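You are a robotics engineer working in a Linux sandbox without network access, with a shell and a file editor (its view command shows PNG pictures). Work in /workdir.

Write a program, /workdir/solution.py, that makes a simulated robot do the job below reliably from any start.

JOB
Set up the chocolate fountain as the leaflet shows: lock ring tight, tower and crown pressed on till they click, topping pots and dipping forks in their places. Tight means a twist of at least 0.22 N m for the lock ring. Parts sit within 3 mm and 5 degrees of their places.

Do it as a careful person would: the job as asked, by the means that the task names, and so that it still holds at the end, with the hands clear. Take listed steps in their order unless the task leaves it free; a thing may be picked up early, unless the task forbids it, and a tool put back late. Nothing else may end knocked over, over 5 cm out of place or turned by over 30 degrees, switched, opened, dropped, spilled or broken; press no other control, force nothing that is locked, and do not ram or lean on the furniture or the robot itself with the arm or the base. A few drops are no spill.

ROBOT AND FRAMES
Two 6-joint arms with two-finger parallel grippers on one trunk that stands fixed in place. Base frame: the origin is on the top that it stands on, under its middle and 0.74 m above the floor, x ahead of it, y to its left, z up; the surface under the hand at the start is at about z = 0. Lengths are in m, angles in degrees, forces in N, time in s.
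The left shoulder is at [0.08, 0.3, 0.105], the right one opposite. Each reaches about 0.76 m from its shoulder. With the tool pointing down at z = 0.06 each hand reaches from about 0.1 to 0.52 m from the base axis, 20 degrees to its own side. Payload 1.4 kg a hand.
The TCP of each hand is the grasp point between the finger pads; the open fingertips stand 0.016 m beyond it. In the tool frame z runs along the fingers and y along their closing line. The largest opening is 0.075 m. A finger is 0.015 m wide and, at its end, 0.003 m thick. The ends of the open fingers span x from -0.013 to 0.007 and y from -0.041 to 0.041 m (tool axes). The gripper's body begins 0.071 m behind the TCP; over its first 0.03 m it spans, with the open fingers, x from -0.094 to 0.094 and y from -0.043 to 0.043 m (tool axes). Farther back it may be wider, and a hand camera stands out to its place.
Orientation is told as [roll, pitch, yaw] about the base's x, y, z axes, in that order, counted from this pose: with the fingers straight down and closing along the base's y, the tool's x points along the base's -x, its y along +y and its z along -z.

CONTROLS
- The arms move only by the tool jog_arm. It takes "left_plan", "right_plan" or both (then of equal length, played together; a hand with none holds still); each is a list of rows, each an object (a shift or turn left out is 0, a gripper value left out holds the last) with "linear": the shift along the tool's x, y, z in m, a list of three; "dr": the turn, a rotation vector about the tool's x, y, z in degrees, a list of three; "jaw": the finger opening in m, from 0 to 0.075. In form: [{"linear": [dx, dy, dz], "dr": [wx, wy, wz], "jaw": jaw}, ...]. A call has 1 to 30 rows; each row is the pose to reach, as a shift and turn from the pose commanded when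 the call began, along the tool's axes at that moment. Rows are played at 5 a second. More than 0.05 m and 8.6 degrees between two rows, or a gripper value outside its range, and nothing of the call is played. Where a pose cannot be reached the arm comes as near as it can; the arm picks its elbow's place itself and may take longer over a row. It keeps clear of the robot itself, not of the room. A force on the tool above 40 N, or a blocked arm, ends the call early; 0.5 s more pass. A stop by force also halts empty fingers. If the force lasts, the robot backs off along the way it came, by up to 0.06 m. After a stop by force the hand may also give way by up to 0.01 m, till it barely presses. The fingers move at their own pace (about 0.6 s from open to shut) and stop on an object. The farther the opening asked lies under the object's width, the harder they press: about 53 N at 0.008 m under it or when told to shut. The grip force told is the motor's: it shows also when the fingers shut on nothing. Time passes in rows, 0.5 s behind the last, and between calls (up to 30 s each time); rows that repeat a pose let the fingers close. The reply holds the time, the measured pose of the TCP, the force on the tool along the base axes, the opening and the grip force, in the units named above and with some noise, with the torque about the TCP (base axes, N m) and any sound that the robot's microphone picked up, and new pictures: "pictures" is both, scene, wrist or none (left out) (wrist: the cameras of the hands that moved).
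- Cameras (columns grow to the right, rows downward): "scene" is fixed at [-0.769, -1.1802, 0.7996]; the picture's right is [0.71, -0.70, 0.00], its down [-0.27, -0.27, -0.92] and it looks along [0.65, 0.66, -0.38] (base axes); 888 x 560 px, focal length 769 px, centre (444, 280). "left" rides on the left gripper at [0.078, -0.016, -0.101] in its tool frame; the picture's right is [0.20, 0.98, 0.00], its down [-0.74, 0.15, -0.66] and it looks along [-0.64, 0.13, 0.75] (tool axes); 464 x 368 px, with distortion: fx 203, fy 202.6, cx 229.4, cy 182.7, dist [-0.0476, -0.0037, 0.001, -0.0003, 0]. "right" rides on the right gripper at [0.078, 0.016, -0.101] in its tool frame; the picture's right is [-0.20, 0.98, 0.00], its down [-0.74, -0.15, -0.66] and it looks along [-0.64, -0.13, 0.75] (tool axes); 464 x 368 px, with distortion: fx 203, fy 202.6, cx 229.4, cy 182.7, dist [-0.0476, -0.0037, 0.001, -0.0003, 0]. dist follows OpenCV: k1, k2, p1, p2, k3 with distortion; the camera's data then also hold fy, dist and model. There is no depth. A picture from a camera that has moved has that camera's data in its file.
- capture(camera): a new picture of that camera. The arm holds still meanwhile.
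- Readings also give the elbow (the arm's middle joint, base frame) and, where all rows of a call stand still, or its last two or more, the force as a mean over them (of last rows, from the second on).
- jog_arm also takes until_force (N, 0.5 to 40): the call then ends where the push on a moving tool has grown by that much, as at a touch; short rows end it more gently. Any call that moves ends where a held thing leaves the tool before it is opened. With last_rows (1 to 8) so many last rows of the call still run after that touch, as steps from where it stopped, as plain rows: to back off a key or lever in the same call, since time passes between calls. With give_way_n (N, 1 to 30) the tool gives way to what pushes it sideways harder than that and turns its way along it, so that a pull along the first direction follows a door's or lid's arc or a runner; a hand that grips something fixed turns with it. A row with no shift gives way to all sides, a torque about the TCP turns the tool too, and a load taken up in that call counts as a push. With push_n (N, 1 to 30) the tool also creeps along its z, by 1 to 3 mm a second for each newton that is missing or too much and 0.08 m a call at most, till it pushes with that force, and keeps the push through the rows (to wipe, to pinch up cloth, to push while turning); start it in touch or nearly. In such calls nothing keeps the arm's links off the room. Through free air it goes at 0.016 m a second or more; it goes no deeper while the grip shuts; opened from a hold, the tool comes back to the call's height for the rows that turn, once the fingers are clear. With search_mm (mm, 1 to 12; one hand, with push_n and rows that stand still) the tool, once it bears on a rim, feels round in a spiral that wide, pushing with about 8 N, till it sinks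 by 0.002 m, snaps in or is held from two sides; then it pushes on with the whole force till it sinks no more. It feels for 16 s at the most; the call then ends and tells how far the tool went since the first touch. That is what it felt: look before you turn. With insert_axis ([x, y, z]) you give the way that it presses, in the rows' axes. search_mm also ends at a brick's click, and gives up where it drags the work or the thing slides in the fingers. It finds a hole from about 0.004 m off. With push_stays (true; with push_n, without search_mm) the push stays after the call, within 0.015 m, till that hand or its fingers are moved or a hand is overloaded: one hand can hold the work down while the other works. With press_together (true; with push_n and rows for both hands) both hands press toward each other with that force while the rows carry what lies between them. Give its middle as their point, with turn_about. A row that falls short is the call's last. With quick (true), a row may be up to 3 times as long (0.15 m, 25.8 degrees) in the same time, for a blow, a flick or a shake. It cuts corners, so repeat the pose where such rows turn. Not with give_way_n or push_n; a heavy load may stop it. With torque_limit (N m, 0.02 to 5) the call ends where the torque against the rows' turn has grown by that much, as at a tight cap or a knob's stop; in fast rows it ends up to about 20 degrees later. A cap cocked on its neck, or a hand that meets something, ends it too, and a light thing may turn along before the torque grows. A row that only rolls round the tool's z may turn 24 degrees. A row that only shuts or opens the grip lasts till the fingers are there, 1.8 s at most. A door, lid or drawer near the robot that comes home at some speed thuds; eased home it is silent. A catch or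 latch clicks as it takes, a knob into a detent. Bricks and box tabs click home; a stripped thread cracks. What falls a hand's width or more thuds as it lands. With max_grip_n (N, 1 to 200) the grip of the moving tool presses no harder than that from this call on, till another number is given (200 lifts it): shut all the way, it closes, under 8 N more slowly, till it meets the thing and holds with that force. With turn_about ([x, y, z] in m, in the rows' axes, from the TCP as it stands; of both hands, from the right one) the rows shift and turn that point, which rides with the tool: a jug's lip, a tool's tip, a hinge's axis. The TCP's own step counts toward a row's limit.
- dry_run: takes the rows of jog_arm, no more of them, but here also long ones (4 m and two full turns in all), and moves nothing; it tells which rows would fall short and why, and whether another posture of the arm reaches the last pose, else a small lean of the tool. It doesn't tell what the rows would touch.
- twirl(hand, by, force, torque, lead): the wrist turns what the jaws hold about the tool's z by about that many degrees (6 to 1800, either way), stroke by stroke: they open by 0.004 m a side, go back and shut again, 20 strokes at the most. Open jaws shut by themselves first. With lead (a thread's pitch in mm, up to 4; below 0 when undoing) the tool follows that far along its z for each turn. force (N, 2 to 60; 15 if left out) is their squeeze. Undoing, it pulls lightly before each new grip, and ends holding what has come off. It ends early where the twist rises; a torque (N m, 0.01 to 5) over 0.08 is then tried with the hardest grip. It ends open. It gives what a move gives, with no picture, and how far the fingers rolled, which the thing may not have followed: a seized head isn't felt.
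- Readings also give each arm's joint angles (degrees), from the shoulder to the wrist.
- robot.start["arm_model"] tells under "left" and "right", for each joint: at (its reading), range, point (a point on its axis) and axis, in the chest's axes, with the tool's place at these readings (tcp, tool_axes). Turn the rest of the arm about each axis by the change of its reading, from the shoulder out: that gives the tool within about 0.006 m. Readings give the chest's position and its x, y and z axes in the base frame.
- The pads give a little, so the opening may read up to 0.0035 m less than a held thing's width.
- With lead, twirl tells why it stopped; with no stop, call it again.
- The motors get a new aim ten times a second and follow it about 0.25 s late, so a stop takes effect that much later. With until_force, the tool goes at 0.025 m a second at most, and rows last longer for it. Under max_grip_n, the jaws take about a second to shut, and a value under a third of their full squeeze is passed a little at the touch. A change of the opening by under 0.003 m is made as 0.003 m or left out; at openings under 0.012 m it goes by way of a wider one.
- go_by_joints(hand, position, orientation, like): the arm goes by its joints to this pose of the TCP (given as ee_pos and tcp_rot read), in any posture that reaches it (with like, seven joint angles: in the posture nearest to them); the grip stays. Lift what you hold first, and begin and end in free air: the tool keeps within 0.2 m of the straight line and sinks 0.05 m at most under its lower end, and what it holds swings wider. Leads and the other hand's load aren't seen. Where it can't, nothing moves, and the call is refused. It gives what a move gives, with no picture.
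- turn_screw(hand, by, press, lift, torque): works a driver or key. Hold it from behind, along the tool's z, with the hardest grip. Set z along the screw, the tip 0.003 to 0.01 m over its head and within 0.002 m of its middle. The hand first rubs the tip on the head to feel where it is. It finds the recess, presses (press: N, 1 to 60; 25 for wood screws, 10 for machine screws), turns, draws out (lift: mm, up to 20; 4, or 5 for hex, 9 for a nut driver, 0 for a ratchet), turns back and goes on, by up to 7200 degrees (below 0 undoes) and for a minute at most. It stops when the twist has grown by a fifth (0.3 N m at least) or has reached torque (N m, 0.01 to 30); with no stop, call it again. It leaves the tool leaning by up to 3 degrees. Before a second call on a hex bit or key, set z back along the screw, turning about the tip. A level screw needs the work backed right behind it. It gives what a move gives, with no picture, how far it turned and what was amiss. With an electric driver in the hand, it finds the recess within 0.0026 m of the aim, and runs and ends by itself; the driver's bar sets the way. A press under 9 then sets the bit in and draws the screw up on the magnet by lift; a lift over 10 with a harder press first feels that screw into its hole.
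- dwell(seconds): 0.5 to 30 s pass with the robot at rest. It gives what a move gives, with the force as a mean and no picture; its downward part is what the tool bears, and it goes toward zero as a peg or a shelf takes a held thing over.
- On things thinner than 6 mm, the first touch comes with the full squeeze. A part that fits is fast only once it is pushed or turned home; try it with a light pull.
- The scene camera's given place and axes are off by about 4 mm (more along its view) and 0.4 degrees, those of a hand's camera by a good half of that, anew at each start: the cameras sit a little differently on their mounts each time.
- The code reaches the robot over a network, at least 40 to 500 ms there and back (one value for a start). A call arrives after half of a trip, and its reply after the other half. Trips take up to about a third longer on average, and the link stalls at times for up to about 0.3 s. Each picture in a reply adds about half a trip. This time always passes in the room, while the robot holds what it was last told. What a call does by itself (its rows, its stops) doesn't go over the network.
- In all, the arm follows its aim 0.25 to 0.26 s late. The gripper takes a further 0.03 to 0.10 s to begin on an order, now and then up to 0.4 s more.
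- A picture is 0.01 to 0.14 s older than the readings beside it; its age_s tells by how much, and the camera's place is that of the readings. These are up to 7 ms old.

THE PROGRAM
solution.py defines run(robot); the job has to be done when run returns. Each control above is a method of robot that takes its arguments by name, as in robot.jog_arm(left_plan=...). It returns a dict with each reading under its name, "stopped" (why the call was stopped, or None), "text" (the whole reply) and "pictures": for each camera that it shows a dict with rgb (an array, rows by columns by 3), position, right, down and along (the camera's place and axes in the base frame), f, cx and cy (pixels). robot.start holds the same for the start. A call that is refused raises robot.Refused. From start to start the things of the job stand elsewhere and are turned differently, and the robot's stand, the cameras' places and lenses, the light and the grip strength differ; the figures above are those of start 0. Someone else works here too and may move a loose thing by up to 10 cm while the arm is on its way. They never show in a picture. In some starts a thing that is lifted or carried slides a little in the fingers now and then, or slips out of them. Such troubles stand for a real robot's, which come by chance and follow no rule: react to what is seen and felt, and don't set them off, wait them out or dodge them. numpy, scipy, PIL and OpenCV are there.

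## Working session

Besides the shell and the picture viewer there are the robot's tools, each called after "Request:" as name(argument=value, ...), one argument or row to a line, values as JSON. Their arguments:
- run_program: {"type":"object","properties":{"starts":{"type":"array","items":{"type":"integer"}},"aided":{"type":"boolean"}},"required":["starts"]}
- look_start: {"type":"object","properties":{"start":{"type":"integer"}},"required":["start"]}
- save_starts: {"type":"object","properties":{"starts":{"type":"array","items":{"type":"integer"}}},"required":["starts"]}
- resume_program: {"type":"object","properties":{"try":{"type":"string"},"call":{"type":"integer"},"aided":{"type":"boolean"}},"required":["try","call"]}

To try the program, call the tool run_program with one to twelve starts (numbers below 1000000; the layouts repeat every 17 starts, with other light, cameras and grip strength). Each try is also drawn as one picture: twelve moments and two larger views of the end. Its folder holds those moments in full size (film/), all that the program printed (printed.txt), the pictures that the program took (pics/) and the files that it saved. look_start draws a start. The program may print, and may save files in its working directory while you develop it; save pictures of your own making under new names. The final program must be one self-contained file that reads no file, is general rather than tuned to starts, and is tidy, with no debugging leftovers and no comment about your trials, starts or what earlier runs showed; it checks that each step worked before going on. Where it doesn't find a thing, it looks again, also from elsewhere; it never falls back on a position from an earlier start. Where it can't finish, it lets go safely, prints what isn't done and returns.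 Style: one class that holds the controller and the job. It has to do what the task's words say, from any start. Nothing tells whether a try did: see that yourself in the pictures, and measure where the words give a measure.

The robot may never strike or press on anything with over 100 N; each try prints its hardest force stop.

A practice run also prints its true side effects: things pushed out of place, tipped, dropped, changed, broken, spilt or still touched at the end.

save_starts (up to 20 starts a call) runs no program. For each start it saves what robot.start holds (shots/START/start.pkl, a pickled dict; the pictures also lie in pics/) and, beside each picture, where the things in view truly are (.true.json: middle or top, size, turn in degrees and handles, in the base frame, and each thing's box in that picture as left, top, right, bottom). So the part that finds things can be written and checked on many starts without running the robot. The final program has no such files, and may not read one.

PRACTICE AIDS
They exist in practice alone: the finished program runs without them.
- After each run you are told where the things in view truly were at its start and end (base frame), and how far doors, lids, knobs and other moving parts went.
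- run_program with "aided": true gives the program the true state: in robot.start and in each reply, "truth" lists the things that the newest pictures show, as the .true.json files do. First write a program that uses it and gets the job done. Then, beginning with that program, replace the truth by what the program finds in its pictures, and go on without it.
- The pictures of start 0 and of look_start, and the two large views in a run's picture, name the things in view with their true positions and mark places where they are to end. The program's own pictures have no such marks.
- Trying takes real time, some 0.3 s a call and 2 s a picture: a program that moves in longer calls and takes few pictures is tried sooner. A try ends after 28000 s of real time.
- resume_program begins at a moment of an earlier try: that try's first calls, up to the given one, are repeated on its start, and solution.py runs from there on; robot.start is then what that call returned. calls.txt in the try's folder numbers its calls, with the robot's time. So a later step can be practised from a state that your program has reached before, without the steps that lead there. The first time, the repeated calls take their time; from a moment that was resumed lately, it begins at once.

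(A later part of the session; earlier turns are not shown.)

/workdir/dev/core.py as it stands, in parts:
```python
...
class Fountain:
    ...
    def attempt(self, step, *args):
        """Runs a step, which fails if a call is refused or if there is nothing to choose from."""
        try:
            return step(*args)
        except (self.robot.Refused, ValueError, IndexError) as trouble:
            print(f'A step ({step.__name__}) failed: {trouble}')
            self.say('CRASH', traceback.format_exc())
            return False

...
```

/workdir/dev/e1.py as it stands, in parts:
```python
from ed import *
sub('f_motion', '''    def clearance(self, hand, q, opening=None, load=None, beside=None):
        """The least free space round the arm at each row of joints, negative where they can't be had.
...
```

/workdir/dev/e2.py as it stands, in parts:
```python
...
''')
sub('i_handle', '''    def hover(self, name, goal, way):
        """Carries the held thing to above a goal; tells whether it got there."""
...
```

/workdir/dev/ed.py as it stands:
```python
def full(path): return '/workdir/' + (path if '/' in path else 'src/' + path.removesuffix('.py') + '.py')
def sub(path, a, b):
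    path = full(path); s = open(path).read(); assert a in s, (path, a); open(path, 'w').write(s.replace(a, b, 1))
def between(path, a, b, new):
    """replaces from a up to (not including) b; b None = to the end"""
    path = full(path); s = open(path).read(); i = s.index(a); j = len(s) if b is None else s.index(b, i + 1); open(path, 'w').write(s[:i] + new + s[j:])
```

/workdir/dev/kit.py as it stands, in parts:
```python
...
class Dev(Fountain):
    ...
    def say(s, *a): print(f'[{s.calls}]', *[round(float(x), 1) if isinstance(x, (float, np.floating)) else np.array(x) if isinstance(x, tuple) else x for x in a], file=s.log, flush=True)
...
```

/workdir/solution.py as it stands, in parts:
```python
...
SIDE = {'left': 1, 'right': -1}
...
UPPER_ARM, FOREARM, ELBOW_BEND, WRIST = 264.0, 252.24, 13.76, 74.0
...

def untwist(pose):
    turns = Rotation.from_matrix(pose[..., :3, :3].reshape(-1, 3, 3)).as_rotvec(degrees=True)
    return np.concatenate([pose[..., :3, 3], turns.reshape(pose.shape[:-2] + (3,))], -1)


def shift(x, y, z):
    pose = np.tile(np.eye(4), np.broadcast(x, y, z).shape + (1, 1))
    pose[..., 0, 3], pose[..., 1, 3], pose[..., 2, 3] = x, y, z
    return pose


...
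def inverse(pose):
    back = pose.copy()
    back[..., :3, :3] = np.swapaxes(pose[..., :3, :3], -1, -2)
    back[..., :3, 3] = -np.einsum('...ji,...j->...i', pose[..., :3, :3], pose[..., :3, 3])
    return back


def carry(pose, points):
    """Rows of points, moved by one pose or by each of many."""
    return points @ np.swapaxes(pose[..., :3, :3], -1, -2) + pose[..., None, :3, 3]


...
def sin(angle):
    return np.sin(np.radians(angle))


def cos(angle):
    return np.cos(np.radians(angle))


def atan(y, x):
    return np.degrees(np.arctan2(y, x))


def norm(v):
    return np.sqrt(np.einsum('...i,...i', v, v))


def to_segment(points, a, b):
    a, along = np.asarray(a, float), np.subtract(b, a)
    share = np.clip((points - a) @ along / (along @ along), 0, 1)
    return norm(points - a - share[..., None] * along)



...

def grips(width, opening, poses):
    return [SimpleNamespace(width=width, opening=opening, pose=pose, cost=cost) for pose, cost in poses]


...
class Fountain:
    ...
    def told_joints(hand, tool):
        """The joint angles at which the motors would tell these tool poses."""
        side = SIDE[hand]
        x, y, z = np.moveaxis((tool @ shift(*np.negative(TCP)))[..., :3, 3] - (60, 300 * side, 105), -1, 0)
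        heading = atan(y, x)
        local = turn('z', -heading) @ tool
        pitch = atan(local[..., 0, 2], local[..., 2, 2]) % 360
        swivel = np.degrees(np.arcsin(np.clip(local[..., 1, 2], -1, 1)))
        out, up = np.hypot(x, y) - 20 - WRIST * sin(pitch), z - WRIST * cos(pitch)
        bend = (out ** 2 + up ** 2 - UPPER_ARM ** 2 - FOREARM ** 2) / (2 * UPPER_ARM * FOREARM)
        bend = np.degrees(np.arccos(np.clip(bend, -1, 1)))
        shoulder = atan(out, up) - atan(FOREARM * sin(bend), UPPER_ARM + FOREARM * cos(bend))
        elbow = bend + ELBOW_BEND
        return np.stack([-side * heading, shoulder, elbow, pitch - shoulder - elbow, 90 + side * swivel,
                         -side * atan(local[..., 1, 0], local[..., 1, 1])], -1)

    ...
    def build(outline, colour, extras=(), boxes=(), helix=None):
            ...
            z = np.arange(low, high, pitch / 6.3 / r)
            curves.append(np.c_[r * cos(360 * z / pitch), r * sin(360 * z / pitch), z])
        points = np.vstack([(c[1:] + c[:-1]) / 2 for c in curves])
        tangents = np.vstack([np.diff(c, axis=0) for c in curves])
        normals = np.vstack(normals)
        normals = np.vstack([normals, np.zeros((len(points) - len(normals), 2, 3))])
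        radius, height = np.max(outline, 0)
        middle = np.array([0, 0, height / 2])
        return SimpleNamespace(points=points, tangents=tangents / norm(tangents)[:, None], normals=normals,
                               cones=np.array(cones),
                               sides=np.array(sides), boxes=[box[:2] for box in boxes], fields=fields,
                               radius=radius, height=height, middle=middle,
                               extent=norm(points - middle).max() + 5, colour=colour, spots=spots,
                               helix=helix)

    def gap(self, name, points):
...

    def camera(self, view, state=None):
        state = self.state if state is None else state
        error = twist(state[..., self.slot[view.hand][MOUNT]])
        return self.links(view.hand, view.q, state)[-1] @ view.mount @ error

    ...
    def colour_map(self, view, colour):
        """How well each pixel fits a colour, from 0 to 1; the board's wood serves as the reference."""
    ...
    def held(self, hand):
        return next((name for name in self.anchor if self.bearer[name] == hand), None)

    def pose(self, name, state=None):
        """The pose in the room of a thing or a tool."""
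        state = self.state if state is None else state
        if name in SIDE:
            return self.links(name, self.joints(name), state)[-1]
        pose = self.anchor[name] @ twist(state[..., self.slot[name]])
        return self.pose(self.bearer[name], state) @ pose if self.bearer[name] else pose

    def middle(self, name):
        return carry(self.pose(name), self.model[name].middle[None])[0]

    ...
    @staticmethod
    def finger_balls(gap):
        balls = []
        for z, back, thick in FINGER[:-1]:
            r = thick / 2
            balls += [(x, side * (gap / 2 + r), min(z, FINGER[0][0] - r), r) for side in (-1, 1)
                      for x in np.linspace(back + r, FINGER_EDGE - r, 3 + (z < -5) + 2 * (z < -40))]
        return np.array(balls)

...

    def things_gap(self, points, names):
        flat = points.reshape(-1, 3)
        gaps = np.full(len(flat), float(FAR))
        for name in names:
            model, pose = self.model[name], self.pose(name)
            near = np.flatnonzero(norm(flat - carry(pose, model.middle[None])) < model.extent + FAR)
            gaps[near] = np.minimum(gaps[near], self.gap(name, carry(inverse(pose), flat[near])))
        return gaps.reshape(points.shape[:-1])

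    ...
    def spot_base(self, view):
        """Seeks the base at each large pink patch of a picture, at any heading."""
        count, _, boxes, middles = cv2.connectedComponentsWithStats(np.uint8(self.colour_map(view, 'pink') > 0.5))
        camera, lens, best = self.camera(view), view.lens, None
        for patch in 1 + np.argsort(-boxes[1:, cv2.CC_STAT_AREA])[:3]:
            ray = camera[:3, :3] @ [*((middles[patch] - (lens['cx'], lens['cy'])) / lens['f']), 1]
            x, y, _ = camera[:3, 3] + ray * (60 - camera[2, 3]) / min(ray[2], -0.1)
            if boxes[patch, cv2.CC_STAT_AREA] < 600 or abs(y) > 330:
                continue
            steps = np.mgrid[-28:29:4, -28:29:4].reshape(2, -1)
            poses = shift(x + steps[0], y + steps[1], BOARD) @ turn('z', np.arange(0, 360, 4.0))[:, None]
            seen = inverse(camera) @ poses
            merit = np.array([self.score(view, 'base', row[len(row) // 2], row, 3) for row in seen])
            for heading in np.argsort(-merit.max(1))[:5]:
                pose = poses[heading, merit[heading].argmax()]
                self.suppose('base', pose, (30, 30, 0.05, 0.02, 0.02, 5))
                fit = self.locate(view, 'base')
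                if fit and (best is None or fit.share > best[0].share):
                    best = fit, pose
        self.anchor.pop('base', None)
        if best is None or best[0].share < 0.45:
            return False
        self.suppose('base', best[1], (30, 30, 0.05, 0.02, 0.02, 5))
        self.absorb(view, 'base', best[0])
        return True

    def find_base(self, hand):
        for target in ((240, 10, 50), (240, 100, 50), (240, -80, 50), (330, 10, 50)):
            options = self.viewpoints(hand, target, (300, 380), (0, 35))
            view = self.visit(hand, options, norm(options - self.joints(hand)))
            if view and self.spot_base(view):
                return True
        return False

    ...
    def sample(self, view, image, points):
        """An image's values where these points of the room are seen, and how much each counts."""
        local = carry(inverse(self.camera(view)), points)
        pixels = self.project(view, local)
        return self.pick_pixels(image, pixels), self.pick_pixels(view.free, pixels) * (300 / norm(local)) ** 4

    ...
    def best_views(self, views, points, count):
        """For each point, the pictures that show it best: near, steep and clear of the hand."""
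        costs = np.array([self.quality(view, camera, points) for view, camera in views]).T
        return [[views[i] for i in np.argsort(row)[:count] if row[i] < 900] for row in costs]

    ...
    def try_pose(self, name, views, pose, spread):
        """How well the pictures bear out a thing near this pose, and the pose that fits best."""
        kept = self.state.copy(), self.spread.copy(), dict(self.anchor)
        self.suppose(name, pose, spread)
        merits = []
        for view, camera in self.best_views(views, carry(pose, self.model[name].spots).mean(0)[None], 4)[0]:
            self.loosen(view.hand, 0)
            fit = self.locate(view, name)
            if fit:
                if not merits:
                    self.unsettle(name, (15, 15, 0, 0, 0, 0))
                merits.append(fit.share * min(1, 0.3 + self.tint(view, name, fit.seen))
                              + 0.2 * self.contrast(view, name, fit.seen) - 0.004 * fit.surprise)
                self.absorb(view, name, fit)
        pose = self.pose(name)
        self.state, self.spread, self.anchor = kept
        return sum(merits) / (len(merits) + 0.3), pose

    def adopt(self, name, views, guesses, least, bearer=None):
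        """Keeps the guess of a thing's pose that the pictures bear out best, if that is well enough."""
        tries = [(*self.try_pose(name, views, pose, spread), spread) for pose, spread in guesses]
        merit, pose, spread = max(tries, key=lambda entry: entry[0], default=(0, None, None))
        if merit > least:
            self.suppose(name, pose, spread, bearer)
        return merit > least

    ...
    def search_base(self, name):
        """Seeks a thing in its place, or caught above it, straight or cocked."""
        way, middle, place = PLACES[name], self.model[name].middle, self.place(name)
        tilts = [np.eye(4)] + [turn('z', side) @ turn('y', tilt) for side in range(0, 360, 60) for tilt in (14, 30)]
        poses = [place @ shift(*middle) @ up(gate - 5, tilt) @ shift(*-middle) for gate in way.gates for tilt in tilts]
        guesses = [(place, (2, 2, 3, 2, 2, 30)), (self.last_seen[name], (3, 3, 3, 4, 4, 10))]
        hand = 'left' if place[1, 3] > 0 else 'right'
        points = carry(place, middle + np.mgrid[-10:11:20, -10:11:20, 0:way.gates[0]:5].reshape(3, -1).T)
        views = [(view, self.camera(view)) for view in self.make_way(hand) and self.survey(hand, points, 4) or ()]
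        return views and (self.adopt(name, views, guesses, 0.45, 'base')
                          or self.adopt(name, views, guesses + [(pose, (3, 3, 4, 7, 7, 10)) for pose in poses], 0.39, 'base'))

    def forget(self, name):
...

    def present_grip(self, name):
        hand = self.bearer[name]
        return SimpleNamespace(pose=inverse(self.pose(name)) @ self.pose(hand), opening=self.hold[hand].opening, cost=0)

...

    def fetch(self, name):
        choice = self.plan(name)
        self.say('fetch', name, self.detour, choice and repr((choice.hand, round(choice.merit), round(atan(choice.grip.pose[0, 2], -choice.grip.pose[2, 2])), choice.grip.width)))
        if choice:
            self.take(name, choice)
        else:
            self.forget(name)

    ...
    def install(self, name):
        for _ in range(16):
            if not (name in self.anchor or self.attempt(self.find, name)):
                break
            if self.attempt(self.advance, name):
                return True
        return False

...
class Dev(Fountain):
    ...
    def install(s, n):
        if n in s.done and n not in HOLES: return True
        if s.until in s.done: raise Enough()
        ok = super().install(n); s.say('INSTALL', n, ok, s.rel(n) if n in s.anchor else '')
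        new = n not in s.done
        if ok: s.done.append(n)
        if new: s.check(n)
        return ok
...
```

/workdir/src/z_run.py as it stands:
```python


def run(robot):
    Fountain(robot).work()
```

```bash
cd /workdir; cat > dev/mk.sh <<'E'
#!/bin/bash
# mk.sh [test.py]: builds solution.py (with the dev kit and a test if given)
cd /workdir; cat src/[a-y]_*.py > dev/core.py
if [ -n "$1" ]; then cat dev/core.py dev/devkit.py $1 > solution.py; else cat dev/core.py src/z_run.py | grep -v '^ *self\.say(' > solution.py; fi
cat dev/core.py dev/devkit.py > dev/kit.py
E
cd dev; python - <<'E'
from ed import *
sub('j_job', "except (self.robot.Refused, ValueError, IndexError) as trouble:", "except (self.robot.Refused, ValueError, LookupError, cv2.error) as trouble:")
import re
for n in ['e_vision','f_motion','g_find','h_plan','i_handle','j_job']:
    p=full(n); s=open(p).read(); open(p,'w').write('\n'+s.strip('\n')+'\n')
p=full('d_init'); s=open(p).read(); open(p,'w').write('\n\n'+s.strip('\n')+'\n')
p=full('c_math'); s=open(p).read(); open(p,'w').write('\n\n'+re.sub(r'\n{4,}','\n\n\n',s).strip('\n')+'\n')
p=full('b_shapes'); s=open(p).read(); open(p,'w').write('\n'+s.strip('\n')+'\n')
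p=full('a_head'); s=open(p).read(); open(p,'w').write(s.strip('\n')+'\n')
E
cd ..; dev/mk.sh; awk 'length>120{print FILENAME": "FNR": "length": "$0}' solution.py; python -m pyflakes solution.py 2>&1 | head; python -m pycodestyle --max-line-length=120 solution.py 2>&1 | head; grep -n "say\|traceback\|rel(" solution.py; wc solution.py
```

```text
solution.py: 679: 122:         frame = self.pose(self.bearer[name]) @ shift(0, 0, 10) if self.bearer[name] in SIDE else shift(*self.middle(name))
solution.py: 712: 121:                     draws = np.repeat(draws[:25], 30, 0) + self.random.normal(size=(750, 6)) * min(scatter / wander, 0.7)
solution.py: 1160: 121:             core = np.mean([self.sample(view, self.colour_map(view, model.colour), middles)[0] for view, _ in chosen], 0)
solution.py: 1225: 126:                           or self.adopt(name, views, guesses + [(pose, (3, 3, 4, 7, 7, 10)) for pose in poses], 0.39, 'base'))
python3.13: No module named pyflakes
python3.13: No module named pycodestyle
1471:        """Brings the held thing to where goal() says, by sight; tells whether it got there."""
 1755 11608 94355 solution.py
```

```bash
cd /workdir/dev; python - <<'E'
from ed import *
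sub('e_vision', """        frame = self.pose(self.bearer[name]) @ shift(0, 0, 10) if self.bearer[name] in SIDE else shift(*self.middle(name))
        frame = inverse(self.pose(name)) @ frame
""", """        bearer = self.bearer[name]
        frame = self.pose(bearer) @ shift(0, 0, 10) if bearer in SIDE else shift(*self.middle(name))
        frame = inverse(self.pose(name)) @ frame
""")
sub('e_vision', """                    draws = np.repeat(draws[:25], 30, 0) + self.random.normal(size=(750, 6)) * min(scatter / wander, 0.7)
""", """                    draws = np.repeat(draws[:25], 30, 0)
                    draws += self.random.normal(size=draws.shape) * min(scatter / wander, 0.7)
""")
sub('g_find', """            core = np.mean([self.sample(view, self.colour_map(view, model.colour), middles)[0] for view, _ in chosen], 0)
            for attitude, spread in attitudes if core.max() > 0.2 else ():
""", """            cores = [self.sample(view, self.colour_map(view, model.colour), middles)[0] for view, _ in chosen]
            for attitude, spread in attitudes if np.mean(cores, 0).max() > 0.2 else ():
""")
sub('g_find', """        return views and (self.adopt(name, views, guesses, 0.45, 'base')
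                          or self.adopt(name, views, guesses + [(pose, (3, 3, 4, 7, 7, 10)) for pose in poses], 0.39, 'base'))
""", """        caught = [(pose, (3, 3, 4, 7, 7, 10)) for pose in poses]
        return views and (self.adopt(name, views, guesses, 0.45, 'base')
                          or self.adopt(name, views, guesses + caught, 0.39, 'base'))
""")
sub('d_init', """        out, up = np.hypot(x, y) - 20 - WRIST * sin(pitch), z - WRIST * cos(pitch)
        bend = (out ** 2 + up ** 2 -""", """        out, rise = np.hypot(x, y) - 20 - WRIST * sin(pitch), z - WRIST * cos(pitch)
        bend = (out ** 2 + rise ** 2 -""")
sub('d_init', "shoulder = atan(out, up) -", "shoulder = atan(out, rise) -")
sub('d_init', """        return SimpleNamespace(points=points, tangents=tangents / norm(tangents)[:, None], normals=normals,
                               cones=np.array(cones),
                               sides=np.array(sides), boxes=[box[:2] for box in boxes], fields=fields,
                               radius=radius, height=height, middle=middle,
                               extent=norm(points - middle).max() + 5, colour=colour, spots=spots,
                               helix=helix)
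""", """        return SimpleNamespace(points=points, tangents=tangents / norm(tangents)[:, None], normals=normals,
                               cones=np.array(cones), sides=np.array(sides), boxes=[box[:2] for box in boxes],
                               helix=helix, fields=fields, spots=spots, colour=colour, radius=radius,
                               height=height, middle=middle, extent=norm(points - middle).max() + 5)
""")
E
cd ..; dev/mk.sh; awk 'length>120{print FILENAME": "FNR": "length": "$0}' solution.py
cat > dev/lint.py <<'E'
import ast,re,sys
s=open('/workdir/solution.py').read(); t=ast.parse(s)
names=[n.name for n in ast.walk(t) if isinstance(n,ast.FunctionDef)]
for n in t.body:
    if isinstance(n,ast.Assign): names+=[x.id for g in n.targets for x in ast.walk(g) if isinstance(x,ast.Name)]
    if isinstance(n,(ast.Import,ast.ImportFrom)): names+=[a.asname or a.name for a in n.names]
for n in names:
    if len(re.findall(r'\b'+n+r'\b',s))<2: print('unused',n)
for f in ast.walk(t):
    if isinstance(f,ast.FunctionDef):
        st={x.id for x in ast.walk(f) if isinstance(x,ast.Name) and isinstance(x.ctx,ast.Store)}|{a.arg for a in f.args.args}
        ld={x.id for x in ast.walk(f) if isinstance(x,ast.Name) and isinstance(x.ctx,ast.Load)}
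        if st-ld-{'_','self'}: print(f.name,'unused locals',st-ld-{'_','self'})
        if st&set(names)&{x.name for x in t.body if isinstance(x,ast.FunctionDef)}: print(f.name,'shadows',st&{x.name for x in t.body if isinstance(x,ast.FunctionDef)})
print('no docstring:',[f.name for f in ast.walk(t) if isinstance(f,ast.FunctionDef) and not ast.get_docstring(f)])
attrs=set(re.findall(r'self\.(\w+)',s))
for a in attrs:
    if a not in names and len(re.findall(r'self\.'+a+r'\b',s))<2: print('attr',a)
E
python dev/lint.py; tail -75 solution.py
```

```text
unused run
unused __init__
spot_base unused locals {'count'}
try_pose unused locals {'camera'}
no docstring: ['untwist', 'shift', 'turn', 'inverse', 'sin', 'cos', 'atan', 'norm', 'to_segment', 'up', 'grips', 'run', '__init__', 'opening', 'joints', 'told_camera', 'camera', 'reset', 'held', 'middle', 'finger_balls', 'things_gap', 'clearance', 'take_reply', 'find_base', 'park', 'present_grip', 'fetch', 'install', 'passable', 'free']
        self.find_board([view for hand in SIDE if self.make_way(hand) for view in self.calibrate(hand)])
        self.board_doubt = 6.0
        views = self.sweep(self.cells(30))
        for name in SOUGHT:
            if not self.search(name, views, self.cells(50 if name in SEATS else 10)):
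                self.find(name)
        return True

    def seated(self, name):
        """Whether a thing is seen in its place, though perhaps not yet fast."""
        beside, above, tilt = self.miss(name, self.place(name))
        highest, steepest = (10, 9) if name == 'lock ring' else (6, 5.5) if name in PRESSING else (3.5, 5.5)
        return beside < 5 and above < highest and tilt < steepest

    def upright(self, name):
        """Measures a fork in its hole afresh with both cameras; tells whether it leans little enough."""
        self.suppose(name, respin(self.place(name), self.pose(name)), (1.5, 1.5, 0.5, 3, 3, 2), 'base')
        for hand in SIDE:
            view = self.look(hand)
            self.survey_fountain(view, name)
            self.observe(view, name, 0.36)
        return self.miss(name, self.place(name))[2] < 3.5 + 0.4 * self.tries[name]

    def advance(self, name):
        """Does whatever a thing needs next; tells whether it's now in its place and fast."""
        fasten = {'lock ring': self.tighten, 'tower': self.press, 'crown': self.press}.get(name)
        hand = self.bearer[name]
        if hand in SIDE and not self.grasps(hand):
            self.forget(name)
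        elif hand in SIDE:
            self.put(name)
        elif not self.seated(name) or name in HOLES and not self.upright(name):
            self.fetch(name)
        elif name in HOLES:
            return True
        elif not fasten or fasten(name):
            self.suppose(name, respin(self.place(name), self.pose(name)), (0.5, 0.5, 1, 0.5, 0.5, 5), 'base')
            return True
        return False

    def attempt(self, step, *args):
        """Runs a step, which fails if a call is refused or if there is nothing to choose from."""
        try:
            return step(*args)
        except (self.robot.Refused, ValueError, LookupError, cv2.error) as trouble:
            print(f'A step ({step.__name__}) failed: {trouble}')
            return False

    def install(self, name):
        for _ in range(16):
            if not (name in self.anchor or self.attempt(self.find, name)):
                break
            if self.attempt(self.advance, name):
                return True
        return False

    def retire(self, hand):
        """Puts down what a hand still holds and takes the hand clear."""
        if self.held(hand):
            self.set_aside(self.held(hand))
        self.park(hand)

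    def work(self):
        """Does the job. The forks are gone over again, since they may topple a while after they're let go."""
        undone = [*PLACES, *HOLES, *HOLES]
        if self.attempt(self.prepare):
            while undone and self.install(undone[0]):
                undone.pop(0)
        for hand in SIDE:
            self.attempt(self.retire, hand)
        print('Not done: ' + ', '.join(dict.fromkeys(undone)) if undone else 'The fountain is set up.')


def run(robot):
    Fountain(robot).work()
```

```bash
cd /workdir/dev; python - <<'E'
from ed import *
sub('g_find', "count, _, boxes, middles = cv2.connectedComponentsWithStats(np.uint8(self.colour_map(view, 'pink') > 0.5))", "_, _, boxes, middles = cv2.connectedComponentsWithStats(np.uint8(self.colour_map(view, 'pink') > 0.5))")
sub('g_find', "for view, camera in self.best_views(views, carry(pose", "for view, _ in self.best_views(views, carry(pose")
def doc(path, head, text, indent=8):
    sub(path, head + '\n', head + '\n' + ' ' * indent + '"""' + text + '"""\n')
doc('c_math', 'def untwist(pose):', 'The shifts and rotation vectors of poses.', 4)
doc('c_math', 'def to_segment(points, a, b):', 'The distance of points from the straight piece between a and b.', 4)
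doc('c_math', 'def grips(width, opening, poses):', 'Ways to take a thing where it has this width, with the fingers first opened so far.', 4)
doc('e_vision', '    def camera(self, view, state=None):', 'Where the camera truly was when it took a picture.')
doc('f_motion', '    def things_gap(self, points, names):', 'The distance of points in the room from the nearest of these things.')
doc('f_motion', '    def finger_balls(gap):', "Both fingers as balls (x, y, z, radius) in the tool's frame.")
doc('g_find', '    def find_base(self, hand):', 'Looks for the base from one viewpoint after another.')
doc('i_handle', '    def present_grip(self, name):', 'The grip in which a thing is now held.')
doc('i_handle', '    def fetch(self, name):', 'Picks a thing up as planned; if no grip does, the thing is sought anew.')
doc('j_job', '    def install(self, name):', "Works on a thing till it's in its place and fast; tells whether it is.")
E
cd ..; dev/mk.sh; python dev/lint.py; python -c "import ast;ast.parse(open('solution.py').read())"; awk 'length>120' solution.py; cp solution.py dev/clean_038.py
```

```text
unused run
unused __init__
no docstring: ['shift', 'turn', 'inverse', 'sin', 'cos', 'atan', 'norm', 'up', 'run', '__init__', 'opening', 'joints', 'told_camera', 'reset', 'held', 'middle', 'clearance', 'take_reply', 'park', 'passable', 'free']
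```

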